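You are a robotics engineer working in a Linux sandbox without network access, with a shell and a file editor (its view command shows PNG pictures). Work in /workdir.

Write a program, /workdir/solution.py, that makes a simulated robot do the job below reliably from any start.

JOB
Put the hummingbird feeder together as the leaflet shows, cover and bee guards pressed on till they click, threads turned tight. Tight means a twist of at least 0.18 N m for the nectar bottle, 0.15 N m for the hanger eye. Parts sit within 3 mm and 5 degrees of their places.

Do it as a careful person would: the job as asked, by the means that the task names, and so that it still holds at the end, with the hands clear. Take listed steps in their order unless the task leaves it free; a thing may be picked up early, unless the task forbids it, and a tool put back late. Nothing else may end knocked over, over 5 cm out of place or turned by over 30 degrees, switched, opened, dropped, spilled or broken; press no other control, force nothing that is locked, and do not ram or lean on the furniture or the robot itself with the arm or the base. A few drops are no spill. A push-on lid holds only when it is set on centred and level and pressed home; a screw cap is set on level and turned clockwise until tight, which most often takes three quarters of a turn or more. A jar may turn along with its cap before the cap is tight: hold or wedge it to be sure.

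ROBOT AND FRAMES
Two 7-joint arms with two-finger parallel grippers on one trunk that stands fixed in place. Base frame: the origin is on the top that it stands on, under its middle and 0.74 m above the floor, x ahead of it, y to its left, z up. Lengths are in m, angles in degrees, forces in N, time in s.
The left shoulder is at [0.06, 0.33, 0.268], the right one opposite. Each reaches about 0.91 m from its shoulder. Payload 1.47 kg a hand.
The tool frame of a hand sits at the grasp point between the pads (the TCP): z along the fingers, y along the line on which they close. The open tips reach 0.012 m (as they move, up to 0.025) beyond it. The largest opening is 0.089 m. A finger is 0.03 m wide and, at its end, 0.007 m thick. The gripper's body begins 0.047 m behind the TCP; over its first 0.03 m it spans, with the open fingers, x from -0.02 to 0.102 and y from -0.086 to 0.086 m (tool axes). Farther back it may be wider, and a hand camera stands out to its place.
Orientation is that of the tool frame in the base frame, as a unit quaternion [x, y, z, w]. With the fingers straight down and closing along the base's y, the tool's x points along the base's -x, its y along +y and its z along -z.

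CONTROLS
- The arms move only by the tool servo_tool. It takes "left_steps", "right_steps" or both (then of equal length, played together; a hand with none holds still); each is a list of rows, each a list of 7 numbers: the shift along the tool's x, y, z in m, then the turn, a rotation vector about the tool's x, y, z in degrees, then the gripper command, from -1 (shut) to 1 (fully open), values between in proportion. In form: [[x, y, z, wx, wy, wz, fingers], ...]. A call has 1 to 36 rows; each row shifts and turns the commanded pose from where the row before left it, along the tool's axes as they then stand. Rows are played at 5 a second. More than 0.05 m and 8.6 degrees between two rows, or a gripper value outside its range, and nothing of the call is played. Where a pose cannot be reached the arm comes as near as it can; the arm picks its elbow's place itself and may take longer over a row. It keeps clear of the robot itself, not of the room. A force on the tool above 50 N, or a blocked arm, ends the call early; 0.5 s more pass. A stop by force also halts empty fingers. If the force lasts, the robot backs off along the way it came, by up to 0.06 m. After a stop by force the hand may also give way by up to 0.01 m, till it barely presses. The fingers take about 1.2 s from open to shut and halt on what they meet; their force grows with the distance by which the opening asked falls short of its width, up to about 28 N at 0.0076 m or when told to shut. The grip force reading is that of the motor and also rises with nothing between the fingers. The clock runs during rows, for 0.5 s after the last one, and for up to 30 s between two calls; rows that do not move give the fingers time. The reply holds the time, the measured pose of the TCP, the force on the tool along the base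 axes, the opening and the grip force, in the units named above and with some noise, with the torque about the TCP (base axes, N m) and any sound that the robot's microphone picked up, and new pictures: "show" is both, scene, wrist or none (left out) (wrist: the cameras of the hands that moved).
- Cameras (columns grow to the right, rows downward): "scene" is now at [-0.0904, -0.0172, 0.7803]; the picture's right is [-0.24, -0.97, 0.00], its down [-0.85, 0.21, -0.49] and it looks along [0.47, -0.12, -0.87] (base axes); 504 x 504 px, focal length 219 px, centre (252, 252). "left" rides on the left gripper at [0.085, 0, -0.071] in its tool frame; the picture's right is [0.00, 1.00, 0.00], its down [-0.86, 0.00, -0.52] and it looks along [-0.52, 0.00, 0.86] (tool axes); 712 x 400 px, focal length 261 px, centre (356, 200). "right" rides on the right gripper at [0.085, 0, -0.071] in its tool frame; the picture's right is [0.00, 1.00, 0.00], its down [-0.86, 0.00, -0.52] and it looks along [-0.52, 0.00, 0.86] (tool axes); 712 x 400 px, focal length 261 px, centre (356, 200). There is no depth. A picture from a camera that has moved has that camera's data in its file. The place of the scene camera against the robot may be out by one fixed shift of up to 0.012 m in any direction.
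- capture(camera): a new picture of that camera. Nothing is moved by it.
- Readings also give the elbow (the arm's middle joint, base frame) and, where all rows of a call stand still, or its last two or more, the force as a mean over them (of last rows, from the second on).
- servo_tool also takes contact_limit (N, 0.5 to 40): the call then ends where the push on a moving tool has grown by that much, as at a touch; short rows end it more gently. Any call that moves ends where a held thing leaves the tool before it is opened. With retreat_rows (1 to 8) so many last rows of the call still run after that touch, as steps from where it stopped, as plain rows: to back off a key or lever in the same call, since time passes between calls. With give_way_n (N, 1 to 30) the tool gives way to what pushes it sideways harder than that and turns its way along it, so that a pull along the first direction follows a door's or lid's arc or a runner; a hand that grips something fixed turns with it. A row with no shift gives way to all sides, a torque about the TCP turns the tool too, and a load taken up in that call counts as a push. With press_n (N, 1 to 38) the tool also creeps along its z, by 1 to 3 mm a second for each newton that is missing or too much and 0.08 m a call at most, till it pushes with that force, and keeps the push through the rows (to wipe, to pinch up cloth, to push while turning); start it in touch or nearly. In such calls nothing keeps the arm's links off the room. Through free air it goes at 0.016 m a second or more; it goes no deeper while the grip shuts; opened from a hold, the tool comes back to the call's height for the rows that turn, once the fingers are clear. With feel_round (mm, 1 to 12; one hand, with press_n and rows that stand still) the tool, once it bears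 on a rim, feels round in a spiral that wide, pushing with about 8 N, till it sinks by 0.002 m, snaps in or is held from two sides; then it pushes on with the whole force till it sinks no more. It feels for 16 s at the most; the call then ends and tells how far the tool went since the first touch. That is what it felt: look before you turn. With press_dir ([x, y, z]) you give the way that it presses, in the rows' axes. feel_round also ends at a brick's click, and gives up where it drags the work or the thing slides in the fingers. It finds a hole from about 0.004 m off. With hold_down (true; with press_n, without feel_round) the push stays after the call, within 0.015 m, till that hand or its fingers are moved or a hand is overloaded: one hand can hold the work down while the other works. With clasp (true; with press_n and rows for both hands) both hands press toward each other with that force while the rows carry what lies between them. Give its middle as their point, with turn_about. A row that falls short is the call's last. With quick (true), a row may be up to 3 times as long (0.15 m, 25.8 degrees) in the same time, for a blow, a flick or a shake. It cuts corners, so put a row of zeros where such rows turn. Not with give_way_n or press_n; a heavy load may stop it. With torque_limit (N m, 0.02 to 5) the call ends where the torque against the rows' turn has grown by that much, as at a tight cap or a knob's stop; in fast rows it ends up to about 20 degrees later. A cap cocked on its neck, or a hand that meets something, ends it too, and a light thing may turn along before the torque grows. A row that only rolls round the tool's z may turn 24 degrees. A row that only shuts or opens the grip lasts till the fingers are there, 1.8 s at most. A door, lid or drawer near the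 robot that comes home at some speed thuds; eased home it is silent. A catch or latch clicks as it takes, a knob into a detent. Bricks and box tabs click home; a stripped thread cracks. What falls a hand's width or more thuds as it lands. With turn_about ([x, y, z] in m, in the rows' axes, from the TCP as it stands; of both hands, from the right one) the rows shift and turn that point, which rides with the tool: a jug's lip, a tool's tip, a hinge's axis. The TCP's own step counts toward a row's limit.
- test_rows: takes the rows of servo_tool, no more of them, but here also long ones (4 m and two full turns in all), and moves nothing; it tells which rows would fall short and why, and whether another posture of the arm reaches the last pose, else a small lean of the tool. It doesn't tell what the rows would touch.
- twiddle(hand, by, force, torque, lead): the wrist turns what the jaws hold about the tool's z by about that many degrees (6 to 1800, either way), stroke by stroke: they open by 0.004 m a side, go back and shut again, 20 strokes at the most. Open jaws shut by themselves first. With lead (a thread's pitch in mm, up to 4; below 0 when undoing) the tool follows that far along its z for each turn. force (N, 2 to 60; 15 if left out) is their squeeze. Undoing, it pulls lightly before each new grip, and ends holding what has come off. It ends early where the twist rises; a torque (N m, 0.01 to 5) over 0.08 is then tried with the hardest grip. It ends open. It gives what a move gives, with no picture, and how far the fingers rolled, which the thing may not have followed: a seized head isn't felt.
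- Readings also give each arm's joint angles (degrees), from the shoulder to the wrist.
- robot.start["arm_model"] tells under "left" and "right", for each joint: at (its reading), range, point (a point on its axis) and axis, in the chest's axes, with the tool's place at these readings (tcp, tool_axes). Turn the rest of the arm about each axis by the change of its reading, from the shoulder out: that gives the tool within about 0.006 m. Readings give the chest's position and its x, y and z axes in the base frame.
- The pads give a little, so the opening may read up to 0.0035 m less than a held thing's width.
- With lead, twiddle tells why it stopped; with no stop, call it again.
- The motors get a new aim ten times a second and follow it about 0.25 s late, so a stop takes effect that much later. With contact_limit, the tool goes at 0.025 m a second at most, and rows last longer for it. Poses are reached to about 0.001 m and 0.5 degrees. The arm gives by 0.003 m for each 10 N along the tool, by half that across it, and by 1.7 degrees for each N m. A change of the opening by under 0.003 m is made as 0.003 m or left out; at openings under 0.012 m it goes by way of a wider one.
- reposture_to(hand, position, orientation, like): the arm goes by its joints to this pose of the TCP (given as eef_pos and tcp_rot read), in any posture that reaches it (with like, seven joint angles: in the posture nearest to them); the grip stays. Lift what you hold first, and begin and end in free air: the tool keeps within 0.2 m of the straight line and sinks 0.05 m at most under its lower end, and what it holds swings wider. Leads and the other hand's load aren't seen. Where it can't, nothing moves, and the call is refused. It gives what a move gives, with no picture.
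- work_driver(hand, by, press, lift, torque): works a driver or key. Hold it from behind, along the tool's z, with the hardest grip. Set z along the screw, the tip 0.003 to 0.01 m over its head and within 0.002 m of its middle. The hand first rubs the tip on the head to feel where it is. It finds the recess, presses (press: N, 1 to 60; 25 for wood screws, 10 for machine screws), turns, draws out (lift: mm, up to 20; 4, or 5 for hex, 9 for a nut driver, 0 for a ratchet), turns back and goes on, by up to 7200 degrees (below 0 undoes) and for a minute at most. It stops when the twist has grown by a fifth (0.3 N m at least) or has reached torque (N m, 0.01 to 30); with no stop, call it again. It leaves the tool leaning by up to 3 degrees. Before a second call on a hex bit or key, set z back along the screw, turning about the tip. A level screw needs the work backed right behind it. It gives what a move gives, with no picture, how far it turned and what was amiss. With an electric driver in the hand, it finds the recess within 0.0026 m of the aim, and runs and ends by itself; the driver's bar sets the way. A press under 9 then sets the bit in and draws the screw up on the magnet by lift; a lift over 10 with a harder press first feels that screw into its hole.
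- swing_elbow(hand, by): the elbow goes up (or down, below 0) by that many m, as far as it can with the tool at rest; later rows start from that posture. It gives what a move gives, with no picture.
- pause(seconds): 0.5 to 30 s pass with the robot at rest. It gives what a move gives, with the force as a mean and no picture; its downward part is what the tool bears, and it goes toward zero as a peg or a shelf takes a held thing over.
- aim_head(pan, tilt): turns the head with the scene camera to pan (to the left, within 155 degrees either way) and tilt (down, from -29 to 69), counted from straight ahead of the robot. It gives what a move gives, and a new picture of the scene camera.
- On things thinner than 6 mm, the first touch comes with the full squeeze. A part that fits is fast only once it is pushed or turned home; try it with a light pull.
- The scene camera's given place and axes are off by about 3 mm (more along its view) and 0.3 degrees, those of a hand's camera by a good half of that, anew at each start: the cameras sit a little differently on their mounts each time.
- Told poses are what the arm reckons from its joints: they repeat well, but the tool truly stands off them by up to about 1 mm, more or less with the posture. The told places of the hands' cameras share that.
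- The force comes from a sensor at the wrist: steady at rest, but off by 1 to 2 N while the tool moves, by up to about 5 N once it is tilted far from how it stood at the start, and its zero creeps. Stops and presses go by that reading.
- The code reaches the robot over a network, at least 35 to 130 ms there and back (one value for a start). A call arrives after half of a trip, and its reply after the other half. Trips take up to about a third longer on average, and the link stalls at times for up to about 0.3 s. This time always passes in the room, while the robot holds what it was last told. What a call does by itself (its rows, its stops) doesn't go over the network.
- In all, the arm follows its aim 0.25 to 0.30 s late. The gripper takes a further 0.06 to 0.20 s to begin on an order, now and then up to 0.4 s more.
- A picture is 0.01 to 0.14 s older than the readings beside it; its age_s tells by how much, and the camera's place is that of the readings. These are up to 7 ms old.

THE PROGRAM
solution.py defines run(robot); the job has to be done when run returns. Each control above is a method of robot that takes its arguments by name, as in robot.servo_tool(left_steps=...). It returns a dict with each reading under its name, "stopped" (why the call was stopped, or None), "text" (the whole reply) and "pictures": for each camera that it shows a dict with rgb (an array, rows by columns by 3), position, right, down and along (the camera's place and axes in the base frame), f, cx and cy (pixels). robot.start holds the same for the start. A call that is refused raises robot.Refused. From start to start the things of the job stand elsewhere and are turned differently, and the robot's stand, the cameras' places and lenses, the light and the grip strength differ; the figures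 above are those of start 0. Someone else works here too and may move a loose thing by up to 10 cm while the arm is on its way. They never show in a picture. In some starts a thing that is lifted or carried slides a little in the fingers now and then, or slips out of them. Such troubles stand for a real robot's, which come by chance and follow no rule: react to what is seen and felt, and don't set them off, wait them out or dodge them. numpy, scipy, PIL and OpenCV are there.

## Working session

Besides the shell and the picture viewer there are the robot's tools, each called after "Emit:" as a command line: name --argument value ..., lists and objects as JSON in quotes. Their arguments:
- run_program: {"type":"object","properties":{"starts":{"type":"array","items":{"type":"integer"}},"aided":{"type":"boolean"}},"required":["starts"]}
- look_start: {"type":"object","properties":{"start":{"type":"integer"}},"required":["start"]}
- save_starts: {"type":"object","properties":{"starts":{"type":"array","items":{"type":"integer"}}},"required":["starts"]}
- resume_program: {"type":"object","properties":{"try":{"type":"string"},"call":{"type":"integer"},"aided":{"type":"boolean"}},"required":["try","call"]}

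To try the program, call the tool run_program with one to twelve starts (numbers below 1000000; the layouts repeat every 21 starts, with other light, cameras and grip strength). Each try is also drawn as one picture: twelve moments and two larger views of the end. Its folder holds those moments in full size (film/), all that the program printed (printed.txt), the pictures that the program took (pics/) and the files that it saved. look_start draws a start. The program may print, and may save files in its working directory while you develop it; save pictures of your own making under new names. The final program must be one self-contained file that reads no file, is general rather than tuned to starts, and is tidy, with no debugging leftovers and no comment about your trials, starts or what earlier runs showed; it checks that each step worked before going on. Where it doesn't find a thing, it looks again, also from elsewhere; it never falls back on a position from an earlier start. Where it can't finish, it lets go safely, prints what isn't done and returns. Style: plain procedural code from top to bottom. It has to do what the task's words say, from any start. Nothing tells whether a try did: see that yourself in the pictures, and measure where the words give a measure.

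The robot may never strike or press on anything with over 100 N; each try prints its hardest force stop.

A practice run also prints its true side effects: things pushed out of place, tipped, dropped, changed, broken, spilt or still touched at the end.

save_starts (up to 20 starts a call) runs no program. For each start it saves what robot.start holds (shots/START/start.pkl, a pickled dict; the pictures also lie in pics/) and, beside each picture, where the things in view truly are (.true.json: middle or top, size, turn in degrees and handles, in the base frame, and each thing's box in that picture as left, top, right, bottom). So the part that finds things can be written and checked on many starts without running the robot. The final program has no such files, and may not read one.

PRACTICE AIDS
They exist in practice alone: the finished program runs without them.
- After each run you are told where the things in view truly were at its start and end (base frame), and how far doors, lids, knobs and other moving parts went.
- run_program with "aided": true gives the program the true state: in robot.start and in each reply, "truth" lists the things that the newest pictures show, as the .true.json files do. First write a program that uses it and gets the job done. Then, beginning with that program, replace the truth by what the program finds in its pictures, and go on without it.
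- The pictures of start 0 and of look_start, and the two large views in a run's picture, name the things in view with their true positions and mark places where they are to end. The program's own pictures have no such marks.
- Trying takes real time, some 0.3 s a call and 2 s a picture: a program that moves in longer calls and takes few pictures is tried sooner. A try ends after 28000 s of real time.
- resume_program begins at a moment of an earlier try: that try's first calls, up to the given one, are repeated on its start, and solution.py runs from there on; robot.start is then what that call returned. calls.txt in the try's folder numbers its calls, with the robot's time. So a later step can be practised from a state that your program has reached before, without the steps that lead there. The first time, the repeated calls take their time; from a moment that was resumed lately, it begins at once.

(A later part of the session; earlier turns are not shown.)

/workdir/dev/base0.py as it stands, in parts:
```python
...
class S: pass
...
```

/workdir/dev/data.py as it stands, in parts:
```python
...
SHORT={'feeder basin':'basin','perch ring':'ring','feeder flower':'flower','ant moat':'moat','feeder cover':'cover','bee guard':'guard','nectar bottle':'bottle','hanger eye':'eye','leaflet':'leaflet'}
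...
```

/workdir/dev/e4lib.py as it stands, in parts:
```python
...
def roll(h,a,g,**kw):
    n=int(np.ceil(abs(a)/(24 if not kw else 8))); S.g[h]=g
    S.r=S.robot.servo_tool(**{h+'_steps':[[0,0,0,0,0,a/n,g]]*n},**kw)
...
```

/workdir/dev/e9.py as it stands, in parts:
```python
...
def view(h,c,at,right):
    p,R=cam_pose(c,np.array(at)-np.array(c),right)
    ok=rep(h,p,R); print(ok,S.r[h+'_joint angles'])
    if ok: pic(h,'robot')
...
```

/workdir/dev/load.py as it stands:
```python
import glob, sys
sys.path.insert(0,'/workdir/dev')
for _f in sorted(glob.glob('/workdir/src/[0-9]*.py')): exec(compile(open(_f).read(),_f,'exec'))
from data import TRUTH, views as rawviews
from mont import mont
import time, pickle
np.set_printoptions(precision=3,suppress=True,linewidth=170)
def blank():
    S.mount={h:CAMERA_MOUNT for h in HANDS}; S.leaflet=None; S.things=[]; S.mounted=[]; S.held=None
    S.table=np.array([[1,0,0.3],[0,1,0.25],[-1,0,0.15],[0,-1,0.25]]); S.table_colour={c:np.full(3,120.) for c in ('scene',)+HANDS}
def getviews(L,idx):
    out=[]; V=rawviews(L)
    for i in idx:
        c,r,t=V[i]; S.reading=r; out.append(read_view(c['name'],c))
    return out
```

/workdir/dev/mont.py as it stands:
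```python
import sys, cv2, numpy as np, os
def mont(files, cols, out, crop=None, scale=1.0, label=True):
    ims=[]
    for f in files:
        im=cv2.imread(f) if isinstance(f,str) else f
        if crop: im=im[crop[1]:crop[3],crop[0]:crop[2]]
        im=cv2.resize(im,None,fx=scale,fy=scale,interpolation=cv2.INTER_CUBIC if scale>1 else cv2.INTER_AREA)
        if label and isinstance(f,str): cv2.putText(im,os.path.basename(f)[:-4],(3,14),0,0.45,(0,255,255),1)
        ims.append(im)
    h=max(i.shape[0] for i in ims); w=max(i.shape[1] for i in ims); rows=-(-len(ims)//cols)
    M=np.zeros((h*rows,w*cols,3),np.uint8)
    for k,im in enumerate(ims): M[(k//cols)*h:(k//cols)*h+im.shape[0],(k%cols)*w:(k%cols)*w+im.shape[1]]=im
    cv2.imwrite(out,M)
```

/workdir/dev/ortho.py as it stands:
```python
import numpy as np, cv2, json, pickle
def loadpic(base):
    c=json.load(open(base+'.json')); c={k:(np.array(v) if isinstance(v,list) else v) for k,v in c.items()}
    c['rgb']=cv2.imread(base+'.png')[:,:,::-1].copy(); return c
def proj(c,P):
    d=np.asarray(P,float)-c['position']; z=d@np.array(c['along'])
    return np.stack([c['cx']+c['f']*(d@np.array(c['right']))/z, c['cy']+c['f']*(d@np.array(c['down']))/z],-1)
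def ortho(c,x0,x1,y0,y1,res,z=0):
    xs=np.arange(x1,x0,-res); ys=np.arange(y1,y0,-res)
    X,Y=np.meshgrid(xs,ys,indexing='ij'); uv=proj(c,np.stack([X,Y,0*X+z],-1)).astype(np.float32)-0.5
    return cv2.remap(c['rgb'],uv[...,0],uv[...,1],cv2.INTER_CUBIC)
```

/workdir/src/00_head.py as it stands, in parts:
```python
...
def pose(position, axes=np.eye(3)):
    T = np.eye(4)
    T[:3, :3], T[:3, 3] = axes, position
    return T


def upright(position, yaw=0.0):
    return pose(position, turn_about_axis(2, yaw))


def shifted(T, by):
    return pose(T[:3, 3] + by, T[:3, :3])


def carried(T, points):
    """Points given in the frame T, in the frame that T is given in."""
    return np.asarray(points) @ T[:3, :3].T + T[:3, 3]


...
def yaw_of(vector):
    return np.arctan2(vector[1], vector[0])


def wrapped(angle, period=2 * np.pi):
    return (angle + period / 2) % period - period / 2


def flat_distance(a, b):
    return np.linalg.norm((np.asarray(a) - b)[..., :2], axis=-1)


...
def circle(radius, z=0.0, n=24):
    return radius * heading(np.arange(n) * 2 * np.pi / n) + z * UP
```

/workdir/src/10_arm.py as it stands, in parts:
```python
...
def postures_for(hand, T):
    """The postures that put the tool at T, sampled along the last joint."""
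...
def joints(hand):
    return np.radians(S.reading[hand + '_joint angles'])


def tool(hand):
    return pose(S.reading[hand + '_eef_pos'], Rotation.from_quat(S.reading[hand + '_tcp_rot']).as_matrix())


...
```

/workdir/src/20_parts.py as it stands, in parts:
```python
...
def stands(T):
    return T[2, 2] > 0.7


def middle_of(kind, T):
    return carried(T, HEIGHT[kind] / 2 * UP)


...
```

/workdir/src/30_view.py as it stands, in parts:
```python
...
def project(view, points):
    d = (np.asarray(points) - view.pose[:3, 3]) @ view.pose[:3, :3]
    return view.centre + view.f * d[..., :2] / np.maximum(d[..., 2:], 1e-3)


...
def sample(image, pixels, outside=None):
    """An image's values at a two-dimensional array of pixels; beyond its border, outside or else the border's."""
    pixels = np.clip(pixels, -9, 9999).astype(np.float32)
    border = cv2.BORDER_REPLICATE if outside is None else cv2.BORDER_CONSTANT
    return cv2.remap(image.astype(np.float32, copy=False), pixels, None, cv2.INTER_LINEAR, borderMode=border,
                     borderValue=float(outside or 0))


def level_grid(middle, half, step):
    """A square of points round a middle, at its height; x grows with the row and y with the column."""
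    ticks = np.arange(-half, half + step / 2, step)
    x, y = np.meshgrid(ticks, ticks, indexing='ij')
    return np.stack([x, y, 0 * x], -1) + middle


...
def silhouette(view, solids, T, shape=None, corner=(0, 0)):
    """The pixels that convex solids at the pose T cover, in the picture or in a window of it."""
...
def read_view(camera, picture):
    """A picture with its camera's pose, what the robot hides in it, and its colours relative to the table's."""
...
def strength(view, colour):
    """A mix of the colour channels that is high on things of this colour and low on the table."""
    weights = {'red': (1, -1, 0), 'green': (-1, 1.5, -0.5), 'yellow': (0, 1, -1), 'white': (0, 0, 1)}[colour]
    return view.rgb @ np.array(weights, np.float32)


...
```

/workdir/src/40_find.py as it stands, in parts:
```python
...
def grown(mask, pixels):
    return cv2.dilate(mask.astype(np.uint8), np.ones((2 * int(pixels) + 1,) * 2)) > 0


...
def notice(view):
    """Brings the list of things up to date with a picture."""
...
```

View /workdir/tmp/m.png

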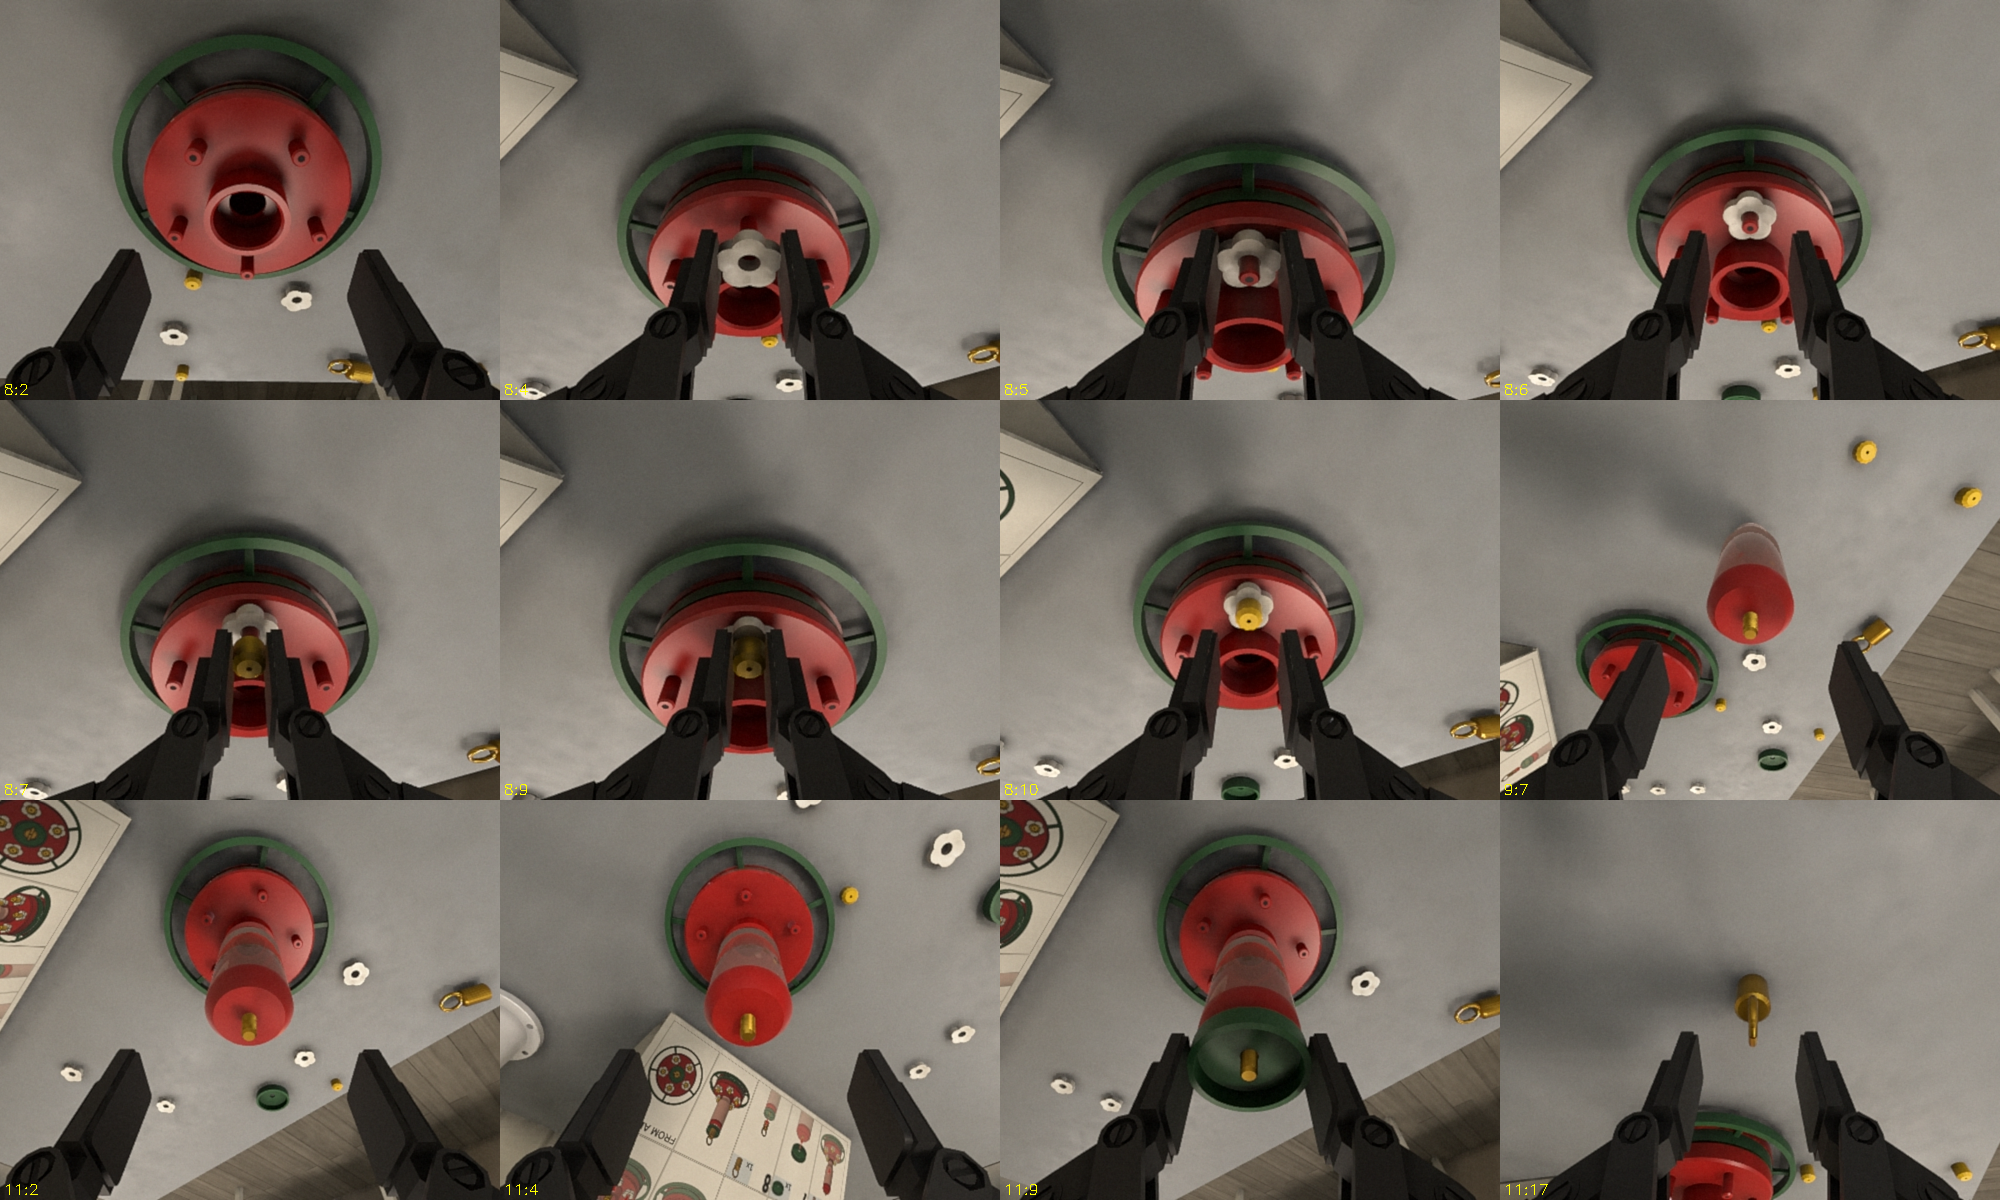

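```bash
cd /workdir; cat > src/45_measure.py <<'E'
# ---------------------------------------------------------------- measuring in close pictures

FINGER_EDGES = [((11, 45, 11.47), (-11, 45, 11.47), 12), ((-15.56, 45, 8), (-15.65, 45, -21), 14),
                ((15.77, 47.5, 10.87), (15.77, 51, 10.87), 5), ((15.77, 51.59, -3), (15.77, 51.54, 9), 8)]
PORT_TOP = 33 * MM


def nudged(T, change, pivot=None):
    """A pose shifted and turned in its own axes, about its origin or about a point given in its frame."""
    R = Rotation.from_rotvec(change[3:6]).as_matrix()
    return T @ pose(change[:3] + (0 if pivot is None else pivot - R @ pivot), R)


def falling_edges(image, pixels, normals, reach):
    """For each pixel, where the image falls most steeply along its normal, and by how much it falls there."""
    along = np.arange(-reach - 1.5, reach + 1.6, 0.25)
    spots = pixels[:, None] + along[:, None] * normals[:, None]
    sideways = (normals[:, ::-1] * [1, -1])[:, None]
    profile = sum(sample(image, spots + k * sideways) for k in (-0.8, 0, 0.8)) / 3
    slope = -ndimage.gaussian_filter1d(profile, 2.5, axis=1, order=1, mode='nearest')
    row, at = np.arange(len(pixels)), slope[:, 6:-6].argmax(axis=1) + 6
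    before, peak, after = slope[row, at - 1], slope[row, at], slope[row, at + 1]
    offset = along[at] + np.clip(0.125 * (before - after) / np.minimum(before - 2 * peak + after, -1e-9), -0.25, 0.25)
    fall = (profile[row, at - 6] - profile[row, at + 6]) * (peak >= np.maximum(before, after))
    return pixels + offset[:, None] * normals, fall


def calibrate(hand, view):
    """Finds how the hand's camera sits on its mount from the edges of the open fingers; True if they were clear."""
    points, tangents = [], []
    for side in (1, -1):
        for a, b, n in FINGER_EDGES:
            a, b = (np.array([a, b]) * [1, side, 1] * MM)[::side]
            points.append(np.linspace(a, b, n))
            tangents.append(np.tile(b - a, (n, 1)))
    points, tangents = np.vstack(points), np.vstack(tangents)

    def pixels(x, where=points):
        return project(SimpleNamespace(pose=nudged(CAMERA_MOUNT, x), f=view.f, centre=view.centre), where)

    x, spread = np.zeros(7), np.array([0.0017] * 3 + [0.002] * 3 + [0.3])
    for reach in (10, 5, 3):
        run = pixels(x, points + 0.01 * tangents) - pixels(x)
        normals = run[:, ::-1] * [1, -1] / np.linalg.norm(run, axis=1)[:, None]
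        found, fall = falling_edges(view.rgb.mean(axis=2), pixels(x), normals, reach)
        clear = fall > 0.1
        fit = least_squares(lambda y: np.r_[(((found - pixels(y)) * normals).sum(axis=1) + y[6]) * clear,
                                            0.15 * y / spread],
                            x, loss='cauchy', f_scale=0.3 if reach < 6 else 1.5, x_scale=spread)
        x = fit.x
    good = (clear & (np.abs(fit.fun[:-7]) < 0.4)).mean()
    if good > S.calibrated[hand]:
        S.mount[hand], S.calibrated[hand] = nudged(CAMERA_MOUNT, x), good
    return good > 0.85


def outline_points(view, solids, T):
    """Points on the outline of some solids, in their frame, and the outward normals in the picture."""
    points, normals = [], []
    for k, corners in enumerate(solids):
        pixels = project(view, carried(T, corners))
        hull = cv2.convexHull(pixels.astype(np.float32), returnPoints=False)[:, 0]
        a, b = hull, np.roll(hull, -1)
        run = pixels[b] - pixels[a]
        length = np.linalg.norm(run, axis=1)
        total = np.r_[0, np.cumsum(length)]
        marks = np.arange(0, total[-1], max(1.5, total[-1] / 160))
        side = np.searchsorted(total, marks, 'right') - 1
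        share = ((marks - total[side]) / length[side])[:, None]
        here = corners[a[side]] * (1 - share) + corners[b[side]] * share
        covered = grown(silhouette(view, solids[:k] + solids[k + 1:], T), 1)
        free = sample(covered, project(view, carried(T, here))[None], 1)[0] == 0
        points.append(here[free])
        normals.append(((run / length[:, None])[side, ::-1] * [1, -1])[free])
    return np.vstack(points), np.vstack(normals)


def fit_outline(view, solids, image, T, spread, pivot=None):
    """Fits a pose to the edges of a part's colour; gives it with the share of the outline that was found.

    The spread tells how far the pose may be out along and about each of its own axes."""
    spread, change, share = np.maximum(spread, 1e-7), np.zeros(6), 0
    pixel = np.linalg.norm(carried(T, solids[0].mean(axis=0)) - view.pose[:3, 3]) / view.f
    first = np.clip(spread[:3].max() / pixel, 3, 14)
    for reach in (first, max(first / 2, 3), 2.5, 1.75):
        points, normals = outline_points(view, solids, nudged(T, change, pivot))
        if len(points) < 12:
            return T, 0
        found, fall = falling_edges(image if reach < 3 else np.minimum(image, 0.3),
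                                    project(view, carried(nudged(T, change, pivot), points)), normals, reach)
        beyond = sample(image, (found + 2.5 * normals)[None])[0]
        clear = (fall > 0.05) & (beyond < 0.04 + 0.6 * fall)

        def misfit(x):
            gaps = ((found - project(view, carried(nudged(T, x, pivot), points))) * normals).sum(axis=1)
            return np.r_[(gaps - x[6]) * clear, 0.5 * x[:6] / spread, 3 * x[6]]

        fit = least_squares(misfit, np.r_[change, 0], loss='cauchy', f_scale=reach / 4, x_scale=np.r_[spread, 1])
        change, share = fit.x[:6], (clear & (np.abs(fit.fun[:-7]) < 1)).mean()
    return nudged(T, change, pivot), share


def find_dot(view, image, T, radius, reach):
    """The dark dot on a bright ground nearest the origin of T in its xy plane: its offset there, and its contrast."""
    step = radius / 8
    grid = level_grid(np.zeros(3), reach + 2.2 * radius, step)
    patch = sample(image, project(view, carried(T, grid)))
    smooth = cv2.GaussianBlur(patch, (0, 0), 2.5)
    ground = np.min([np.roll(smooth, shift, (0, 1)) for shift in np.round(circle(13.5, 0, 12)[:, :2]).astype(int)], 0)
    depth = np.where(flat_distance(grid, 0) <= reach, ground - smooth, -9)
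    at = np.unravel_index(depth.argmax(), depth.shape)
    if depth[at] <= 0:
        return np.zeros(3), 0
    offset, dark = grid[at], np.clip((ground[at] - patch) / depth[at] - 0.25, 0, 0.4)
    for _ in range(3):
        weights = dark * (flat_distance(grid, offset) < 1.5 * radius) + 1e-9
        offset = (grid * weights[..., None]).sum(axis=(0, 1)) / weights.sum()
    return offset, depth[at] / max(ground[at], 0.1)


def round_profile(view, image, T, radii, z):
    """An image along circles about a part's axis, by degrees, with the five fifths of the turn laid on each other."""
    pixels = project(view, carried(T, np.array([circle(radius, z, 360) for radius in radii])))
    values = sample(image, pixels).mean(axis=0)
    values -= ndimage.median_filter(values, 73, mode='wrap')
    return np.sort(values.reshape(5, 72), axis=0)[1:4].mean(axis=0)


def turned_to_peak(T, profile, width):
    peak = ndimage.gaussian_filter1d(profile, width, mode='wrap').argmax()
    return T @ upright([0, 0, 0], wrapped(peak * DEG, FIFTH))


def redness(view):
    return 1 - view.rgb[..., 1] / np.maximum(view.rgb[..., 0], 0.05)


def measure(view, kind, T, reach):
    """The exact pose of a part that is within reach of the pose T in a close picture, or None.

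    The x axis of a ring runs along a spoke, of a cover through a port, and of a flower along a petal."""
    image = strength(view, COLOUR[kind])
    if kind == 'flower':
        offset, contrast = find_dot(view, image, T @ pose(8 * MM * UP), 5.1 * MM, reach)
        T = T @ pose(offset)
        T = turned_to_peak(T, round_profile(view, image, T, (0.013, 0.014), 8 * MM), 7)
        return T if contrast > 0.25 else None
    spread = [reach, reach, 0, 0, 0, 0] if stands(T) else [reach, 0, reach, 0, 0.2, 0]
    solids = SOLIDS[kind][:1] if kind == 'eye' and stands(T) else SOLIDS[kind]
    T, share = fit_outline(view, solids, image, T, spread, HEIGHT[kind] / 2 * UP)
    if kind == 'guard':
        offset, contrast = find_dot(view, image, T @ pose(14 * MM * UP), 1.3 * MM, 2.5 * MM)
        return T @ pose(offset) if contrast > 0.15 else None
    if kind == 'ring':
        T = turned_to_peak(T, round_profile(view, image, T, (0.072, 0.075, 0.078), 5 * MM), 1.5)
    if kind == 'cover':
        T = turned_to_peak(T, -round_profile(view, redness(view), T, (0.045, 0.046, 0.047), PORT_TOP), 1)
    return T if share > 0.3 else None


E
cat > dev/t_meas.py <<'E'
exec(open('/workdir/dev/load.py').read())
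from data import SHORT
ROOM=pickle.load(open('/workdir/tmp/room.pkl','rb'))
blank(); S.table,S.leaflet=ROOM[14]; S.calibrated={h:0 for h in HANDS}
def old(r,k):
    f=glob.glob(f'/workdir/runs/{r:03d}_start14/p{k:03d}*.pkl')[0]; c,rd,t=pickle.load(open(f,'rb')); S.reading=rd
    h=min(HANDS,key=lambda h:np.linalg.norm(tool(h)[:3,3]-c['position'])); return read_view(h,c),t
for r in (7,8,9,11):
    v,t=old(r,1); S.calibrated[v.camera]=0; ok=calibrate(v.camera,v); print(v.camera,ok,S.calibrated,(S.mount[v.camera]-CAMERA_MOUNT)[:3,3]*1000)
for r,k in [(7,2),(7,3),(7,6),(7,11),(8,2),(8,3),(8,11),(9,2),(9,7),(9,8),(11,2),(11,4),(11,6),(11,7),(11,11),(11,12),(11,17),(11,18)]:
    v,tr=old(r,k); S.things=[]; notice(v); s=''
    for a in S.things:
        d=np.linalg.norm(a.pose[:3,3]-v.pose[:3,3])
        if d>0.3 or a.kind=='basin': continue
        t0=time.time(); T=measure(v,a.kind,a.pose,0.005); dt=time.time()-t0
        c=[t for t in tr if SHORT[t['name']]==a.kind]
        if not c: s+=' ?%s'%a.kind; continue
        t=min(c,key=lambda t:flat_distance(t['centre'],a.pose[:3,3]))
        s+=' | %s d%.2f c%s f%s'%(a.kind,d,((middle_of(a.kind,a.pose)-t['centre'])[:2]*1000).round(1),None if T is None else (((middle_of(a.kind,T)-t['centre'])[:2]*1000).round(1),int(np.degrees(wrapped(yaw_of(T[:3,0])-t['yaw']*DEG,FIFTH)))))
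    print(r,k,s)
E
python dev/t_meas.py
```

```text
right True {'left': 0, 'right': np.float64(0.8717948717948718)} [0.977 0.569 1.851]
right True {'left': 0, 'right': np.float64(0.8717948717948718)} [0.977 0.576 1.846]
right True {'left': 0, 'right': np.float64(0.8717948717948718)} [0.977 0.576 1.846]
right False {'left': 0, 'right': np.float64(0.8461538461538461)} [0.979 1.087 1.849]
7 2  | cover d0.19 c[3.8 3.4] fNone | guard d0.25 c[ 0.2 -0.6] f(array([-0.9, -1. ]), -22) | flower d0.27 c[1.9 2.2] f(array([-0. , -0.9]), -22)
7 3  | cover d0.19 c[ 3.5 -4.5] fNone | guard d0.24 c[ 0.1 -0.2] f(array([-1. , -0.3]), -22) | flower d0.22 c[1.7 1.3] f(array([ 0., -0.]), -14)
7 6  | eye d0.21 c[-0.3  0.8] f(array([ 0.2, -0.8]), 0) | flower d0.14 c[17.2 -7.2] fNone
7 11  | guard d0.13 c[-0.3  0.2] f(array([ 0.2, -0.2]), -23) | flower d0.15 c[-54.6 -83.3] fNone
8 2  | bottle d0.18 c[ 199.6 -292.5] fNone | ring d0.20 c[-0.7 -0.2] fNone
8 3  | cover d0.28 c[3.2 2.6] fNone | ring d0.28 c[-10.4  -9.7] fNone
8 11  | cover d0.28 c[4.7 0.8] fNone
9 2  | bottle d0.25 c[-2.6  5.2] f(array([-3. ,  6.5]), -18)
9 7  | bottle d0.28 c[ 7.1 -5. ] f(array([ 0.1, -0.8]), -13) | guard d0.28 c[0.5 0.5] f(array([ 0.1, -0.2]), -4)
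9 8  | guard d0.22 c[0.9 0.7] f(array([0.6, 0.1]), -3) | guard d0.28 c[ 1.  -0.2] f(array([ 0.3, -0.9]), -22)
11 2 
11 4 
11 6  | moat d0.17 c[0.9 0. ] f(array([0.9, 0. ]), 22) | guard d0.19 c[ 0.  -0.1] f(array([-0.3, -0.7]), -23) | flower d0.16 c[-0.6  0.7] f(array([-0.2,  0. ]), -21) | flower d0.26 c[ 1.7 -5.1] f(array([-0.6, -1.2]), -13)
11 7  | moat d0.13 c[0.9 0.3] f(array([0.6, 0.1]), 22) | guard d0.15 c[ 0.  -0.3] f(array([-0.3, -0.9]), -24) | flower d0.10 c[0.5 1.3] f(array([-0.1,  0.1]), -11) | flower d0.18 c[13.5 94. ] fNone
11 11  | eye d0.23 c[-0.3 -0.2] f(array([-0. ,  0.1]), 1)
11 12  | guard d0.23 c[-0.7  0.8] fNone | guard d0.26 c[-1.4  0.6] f(array([-0.6,  0.2]), -3)
11 17  | eye d0.18 c[-2.2  2.5] f(array([-0.7,  1.1]), 21)
11 18  | eye d0.16 c[ 5.1 -8.9] fNone
```

```bash
cd /workdir; cat > dev/t_ik.py <<'E'
exec(open('/workdir/dev/load.py').read())
for L in (0,3,5,12,14):
    V=rawviews(L)
    for h in HANDS:
        S.reading=V[0][1]; q0=joints(h); S.reading=V[8][1]; q1=joints(h); T=tool(h)
        q=q0
        for f in np.linspace(0,1,9)[1:]:
            Q=postures_for(h,shifted(T,-UP*0.16*(1-f))); q=Q[np.linalg.norm(Q-q,axis=1).argmin()]
        print(L,h,np.degrees(q0).round(),np.degrees(q1).round(),np.degrees(q-q1).round())
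for f in sorted(glob.glob('/workdir/runs/013_start14/p*.pkl'))[::2]:
    c,rd,t=pickle.load(open(f,'rb')); print(rd['right_joint angles'],rd['right_eef_pos'])
E
python dev/t_ik.py; sed -n 1,200p dev/e8.py | head -70
```

```text
0 left [  28.   10.   14.   90.   -2.   81. -138.] [  34.   29.   15.   34.   -8.  118. -137.] [ 2. -1. -5.  1.  3. -0. -1.]
0 right [-61. -21.  42. 118.  15.  78. 157.] [-62. -12.  42.  85.   8. 104. 162.] [-1. -0.  1. -0.  0.  0. -0.]
3 left [  30.    9.   11.   88.   -2.   83. -139.] [  36.   32.   12.   25.   -7.  123. -138.] [ 3. -0. -8.  0.  5. -0. -2.]
3 right [-72. -15.   0. 123.   0.  72. 108.] [-70. -11.  -1.  92.  -0.  99. 109.] [-4. -0.  4.  0.  1. -0. -1.]
5 left [  48.  -16.  -10.  117.   -3.   78. -141.] [  48.   -8.  -10.   83.   -1.  105. -142.] [ 9. -0. -8.  0. -1.  0.  1.]
5 right [  61.  -31.  -24.  123.  -12.   86. -139.] [  62.  -19.  -23.   87.   -8.  111. -142.] [ 5. -1. -3. -0. -1.  0.  1.]
12 left [-87. -15.  -2. 113.  -0.  82.  92.] [-85.  -4.  -3.  74.  -0. 110.  91.] [ 1. -0. -1.  0. -0. -0.  0.]
12 right [  46.    7.    4.   92.   -0.   82. -129.] [  48.   24.    6.   38.   -3.  117. -128.] [ 2. -0. -4.  0.  2. -0. -1.]
14 left [  35.   -8.    6.  112.    1.   76. -139.] [  34.   -1.    7.   78.    0.  103. -139.] [-32.  -0.  31.  -0.   1.  -0.  -1.]
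14 right [-87. -17.  25. 116.   7.  80. 115.] [-85.  -7.  24.  80.   3. 107. 119.] [-5. -0.  4.  0.  1.  0. -1.]
[27.8, -19.2, -7.1, 134.6, -2.6, 64.2, -100.7] [0.411, -0.2021, 0.2375]
[1.3, -19.5, 16.9, 134.7, 6.2, 64.2, 71.5] [0.4114, -0.2025, 0.2342]
[0.6, -19.7, 17.6, 134.8, 6.5, 64.2, 71.4] [0.4106, -0.2022, 0.2341]
[0.2, -19.6, 17.9, 134.7, 6.6, 64.2, 71.3] [0.4112, -0.2021, 0.2342]
[0.1, -19.6, 18.2, 134.6, 6.6, 64.3, 71.5] [0.4111, -0.2017, 0.2347]
[25.5, -18.7, -5.0, 134.8, -1.7, 63.4, -99.6] [0.4124, -0.201, 0.2345]
[23.9, -18.7, -3.5, 134.9, -1.2, 63.3, -88.3] [0.4126, -0.2007, 0.2345]
[22.2, -18.6, -2.0, 134.8, -0.7, 63.1, -76.8] [0.4141, -0.201, 0.2346]
[20.6, -18.3, -0.5, 134.8, 0.1, 62.7, -65.6] [0.4153, -0.1999, 0.234]
[19.2, -18.7, 0.7, 135.3, 0.5, 61.9, -55.9] [0.4159, -0.1997, 0.2336]
def run(robot):
    init(robot); h='right'; S.g[h]=-1
    grip(h,G(0.04)); p,R=pose(S.r,h); move(h,[p[0],p[1],0.2375]); roll(h,-50,G(0.04)); roll(h,50,G(0.04)); grip(h,-1); say('ring grip'); pic(h,'eye'); print(tr('eye',(0.4,-0.2)))
    done=False
    for stroke in range(9):
        S.r=robot.servo_tool(right_steps=[[0,0,1e-3/30,0,0,12,-1]]*15,torque_limit=0.07,**({'press_n':4} if stroke==0 else {})); say('turn q7=%.0f'%S.r['right_joint angles'][6])
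        pic(h,'eye'); print(tr('eye',(0.4,-0.2)),tr('bottle',(0.4,-0.2))['yaw'])
        if S.r['stopped']: break
        grip(h,G(0.04)); roll(h,-180,G(0.04)); grip(h,-1); say('grip')
    for k in range(24):
        S.r=robot.servo_tool(right_steps=[[0,0,0,0,0,2,-1]]+[[0,0,0,0,0,0,-1]]*3,press_n=15 if k<14 else 28); say('fine %d q7=%.1f'%(k,S.r['right_joint angles'][6]))
        if k%3==0: pic(h,'eye'); print([tr(n,(0.4,-0.2))['yaw'] for n in ('eye','bottle','cover')])
        if abs(S.r['right_ft_torque'][2])>0.6: break
    pic(h,'eye'); print(tr('eye',(0.4,-0.2)),tr('bottle',(0.4,-0.2)),tr('cover',(0.4,-0.2)))
    S.r=robot.servo_tool(right_steps=[[0,0,0,0,0,0,-1]]*6,press_n=1); say('unload')
    grip(h,G(0.06)); say('open'); upto(h,0.3); pic(h,'eye'); print(tr('eye',(0.4,-0.2)),tr('bottle',(0.4,-0.2)),tr('cover',(0.4,-0.2)))
```

```bash
cd /workdir; grep -n "def G" -A3 dev/e3lib.py dev/e4lib.py | head; grep -n "def grip" -A6 dev/e3lib.py dev/e4lib.py | head -12; python - <<'E'
import pickle,glob
c,rd,t=pickle.load(open(glob.glob('/workdir/runs/013_start14/p005*')[0],'rb')); print(list(rd)); print(rd.get('text','')[:1500])
E
sed -n 1,30p runs/008_start14/printed.txt | cut -c1-220; grep -h "snap" runs/008_start14/printed.txt | head -3 | cut -c1-300
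```

```text
dev/e3lib.py:21:def G(w): return float(np.clip(2*w/0.0888-1,-1,1))
dev/e3lib.py-22-def grip(h,g,n=1):
dev/e3lib.py-23-    S.g[h]=g; S.r=S.robot.servo_tool(**{h+'_steps':[[0,0,0,0,0,0,g]]*n}); 
dev/e3lib.py-24-def still(h,n,**kw):
dev/e3lib.py:22:def grip(h,g,n=1):
dev/e3lib.py-23-    S.g[h]=g; S.r=S.robot.servo_tool(**{h+'_steps':[[0,0,0,0,0,0,g]]*n}); 
dev/e3lib.py-24-def still(h,n,**kw):
dev/e3lib.py-25-    S.r=S.robot.servo_tool(**{h+'_steps':[[0,0,0,0,0,0,S.g[h]]]*n},**kw)
dev/e3lib.py-26-def shot(cam,*names):
dev/e3lib.py-27-    r=S.robot.capture(camera=cam)
dev/e3lib.py-28-    for t in r.get('truth',[]):
['stopped', 'text', 't', 'left_eef_pos', 'left_tcp_rot', 'left_wrist_force', 'left_ft_torque', 'left_gripper_width', 'left_grasp_force', 'left_joint angles', 'left_elbow', 'right_eef_pos', 'right_tcp_rot', 'right_wrist_force', 'right_ft_torque', 'right_gripper_width', 'right_grasp_force', 'right_joint angles', 'right_elbow', "right joints allow a turn about the tool's z of", 'chest position', 'chest axes', 'head pan, tilt', 'truth']
t: 269.8
left_eef_pos: [0.4002, 0.3501, 0.3502]
left_tcp_rot: [-0.001, 1.0, -0.002, 0.0]
left_wrist_force: [0.2, 0.5, -0.2]
left_ft_torque: [-0.07, 0.01, 0.0]
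left_gripper_width: 0.0888
left_grasp_force: 0.1
left_joint angles: [-12.8, -26.8, 7.1, 122.1, 3.4, 84.5, 173.2]
left_elbow: [-0.0221, 0.3052, 0.5529]
right_eef_pos: [0.4106, -0.2022, 0.2341]
right_tcp_rot: [0.879, -0.477, 0.0, 0.0]
right_wrist_force: [0.2, -0.1, 0.0]
right_ft_torque: [0.02, 0.03, -0.01]
right_gripper_width: 0.0048
right_grasp_force: 26.8
right_joint angles: [0.6, -19.7, 17.6, 134.8, 6.5, 64.2, 71.4]
right_elbow: [0.0079, -0.315, 0.5608]
right joints allow a turn about the tool's z of: [110.0, -260.0]
chest position: [-0.0, 0.0, 0.2679]
chest axes: [[1.0, 0.0, 0.0], [0.0, 1.0, 0.0], [0.0, 0.0, 1.0]]
head pan, tilt: [-11.3, 59.8]
cal [   0.64   -1.81    1.07    0.33   -2.51   -1.26 -192.72] [ 84.66  -0.42 -70.4 ]
[[ 445.69 -222.78   55.5 ]
 [ 436.6  -169.57   55.5 ]
 [ 383.18 -161.79   55.5 ]
 [ 359.23 -210.21   55.5 ]
 [ 397.91 -247.93   55.5 ]]
flower t 63.2 [460.2 -75.1  27.1] F [-0.2, 0.0, 0.4] T [0.0, -0.03, 0.0] w 0.0288 27.9 []
{'name': 'feeder flower', 'centre': [0.36, -0.21, 0.063], 'yaw': -80.0, 'tilt': 0, 'foot_top_z': [0.059, 0.067]}
flower down t 68.6 [ 360.1 -209.9   64.4] F [0.1, -0.2, 0.7] T [0.02, 0.01, 0.0] w 0.0288 28.1 ['TOUCH']
{'name': 'feeder flower', 'centre': [0.361, -0.21, 0.042], 'yaw': -80.0, 'tilt': 0, 'foot_top_z': [0.038, 0.046]}
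{'name': 'feeder flower', 'centre': [0.361, -0.21, 0.042], 'yaw': -80.0, 'tilt': 0, 'foot_top_z': [0.038, 0.046]}
guard t 74.5 [ 512.7 -163.4   29.1] F [0.1, 0.0, 0.3] T [0.0, 0.02, -0.01] w 0.016 28.0 []
{'name': 'bee guard', 'centre': [0.36, -0.21, 0.066], 'yaw': -121.0, 'tilt': 0, 'foot_top_z': [0.059, 0.073]}
guard touch t 79.1 [ 359.2 -210.2   82.1] F [-0.1, -0.1, 0.0] T [0.01, -0.01, 0.0] w 0.016 27.3 ['TOUCH']
{'name': 'bee guard', 'centre': [0.36, -0.21, 0.06], 'yaw': -121.0, 'tilt': 0, 'foot_top_z': [0.053, 0.067]}
press 5 t 80.6 [ 359.9 -209.9   75.6] F [0.1, -1.4, 5.0] T [-0.03, 0.04, 0.0] w 0.016 27.7 []
press 8 t 82.1 [ 359.8 -209.8   75.5] F [-1.3, -2.1, 7.4] T [-0.08, 0.06, 0.01] w 0.016 28.2 []
press 11 t 83.5 [ 360.  -209.9   75.5] F [-2.0, -0.3, 9.4] T [-0.01, 0.09, -0.01] w 0.016 27.7 []
press 14 t 84.9 [ 360.4 -209.7   75.4] F [-4.1, -1.0, 14.5] T [-0.04, 0.15, 0.0] w 0.016 27.4 []
press 18 t 86.4 [ 360.6 -209.5   74.7] F [-5.4, -1.6, 17.4] T [-0.01, 0.11, 0.01] w 0.016 28.4 ['heard: snap']
{'name': 'bee guard', 'centre': [0.362, -0.209, 0.053], 'yaw': -121.0, 'tilt': 0, 'foot_top_z': [0.046, 0.059]}
{'name': 'bee guard', 'centre': [0.361, -0.209, 0.053], 'yaw': -121.0, 'tilt': 0, 'foot_top_z': [0.046, 0.059]} {'name': 'feeder cover', 'centre': [0.407, -0.202, 0.041], 'yaw': -116.0, 'tilt': 0, 'foot_top_z': [0.023, 0
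flower t 100.3 [ 597.9 -121.1   26. ] F [-0.3, 0.2, 0.2] T [-0.02, -0.04, 0.0] w 0.0288 27.9 []
{'name': 'feeder flower', 'centre': [0.398, -0.25, 0.065], 'yaw': -8.0, 'tilt': 1, 'foot_top_z': [0.061, 0.069]}
flower down t 106.5 [ 398.2 -250.    80.5] F [-0.3, 0.0, 0.5] T [-0.01, -0.01, 0.0] w 0.0288 27.9 ['TOUCH']
{'name': 'feeder flower', 'centre': [0.398, -0.25, 0.059], 'yaw': -8.0, 'tilt': 2, 'foot_top_z': [0.054, 0.063]}
{'name': 'feeder flower', 'centre': [0.392, -0.255, 0.051], 'yaw': -52.0, 'tilt': 90, 'foot_top_z': [0.032, 0.071]}
guard t 116.0 [655.7 -63.9  28.4] F [0.2, 0.0, -0.1] T [-0.01, 0.03, 0.0] w 0.016 28.1 []
{'name': 'bee guard', 'centre': [0.4, -0.249, 0.071], 'yaw': -48.0, 'tilt': 1, 'foot_top_z': [0.065, 0.078]}
guard touch t 121.2 [ 399.4 -248.7   92.2] F [0.0, 0.3, 1.1] T [-0.03, 0.03, -0.01] w 0.016 27.6 ['TOUCH']
press 18 t 86.4 [ 360.6 -209.5   74.7] F [-5.4, -1.6, 17.4] T [-0.01, 0.11, 0.01] w 0.016 28.4 ['heard: snap']
```

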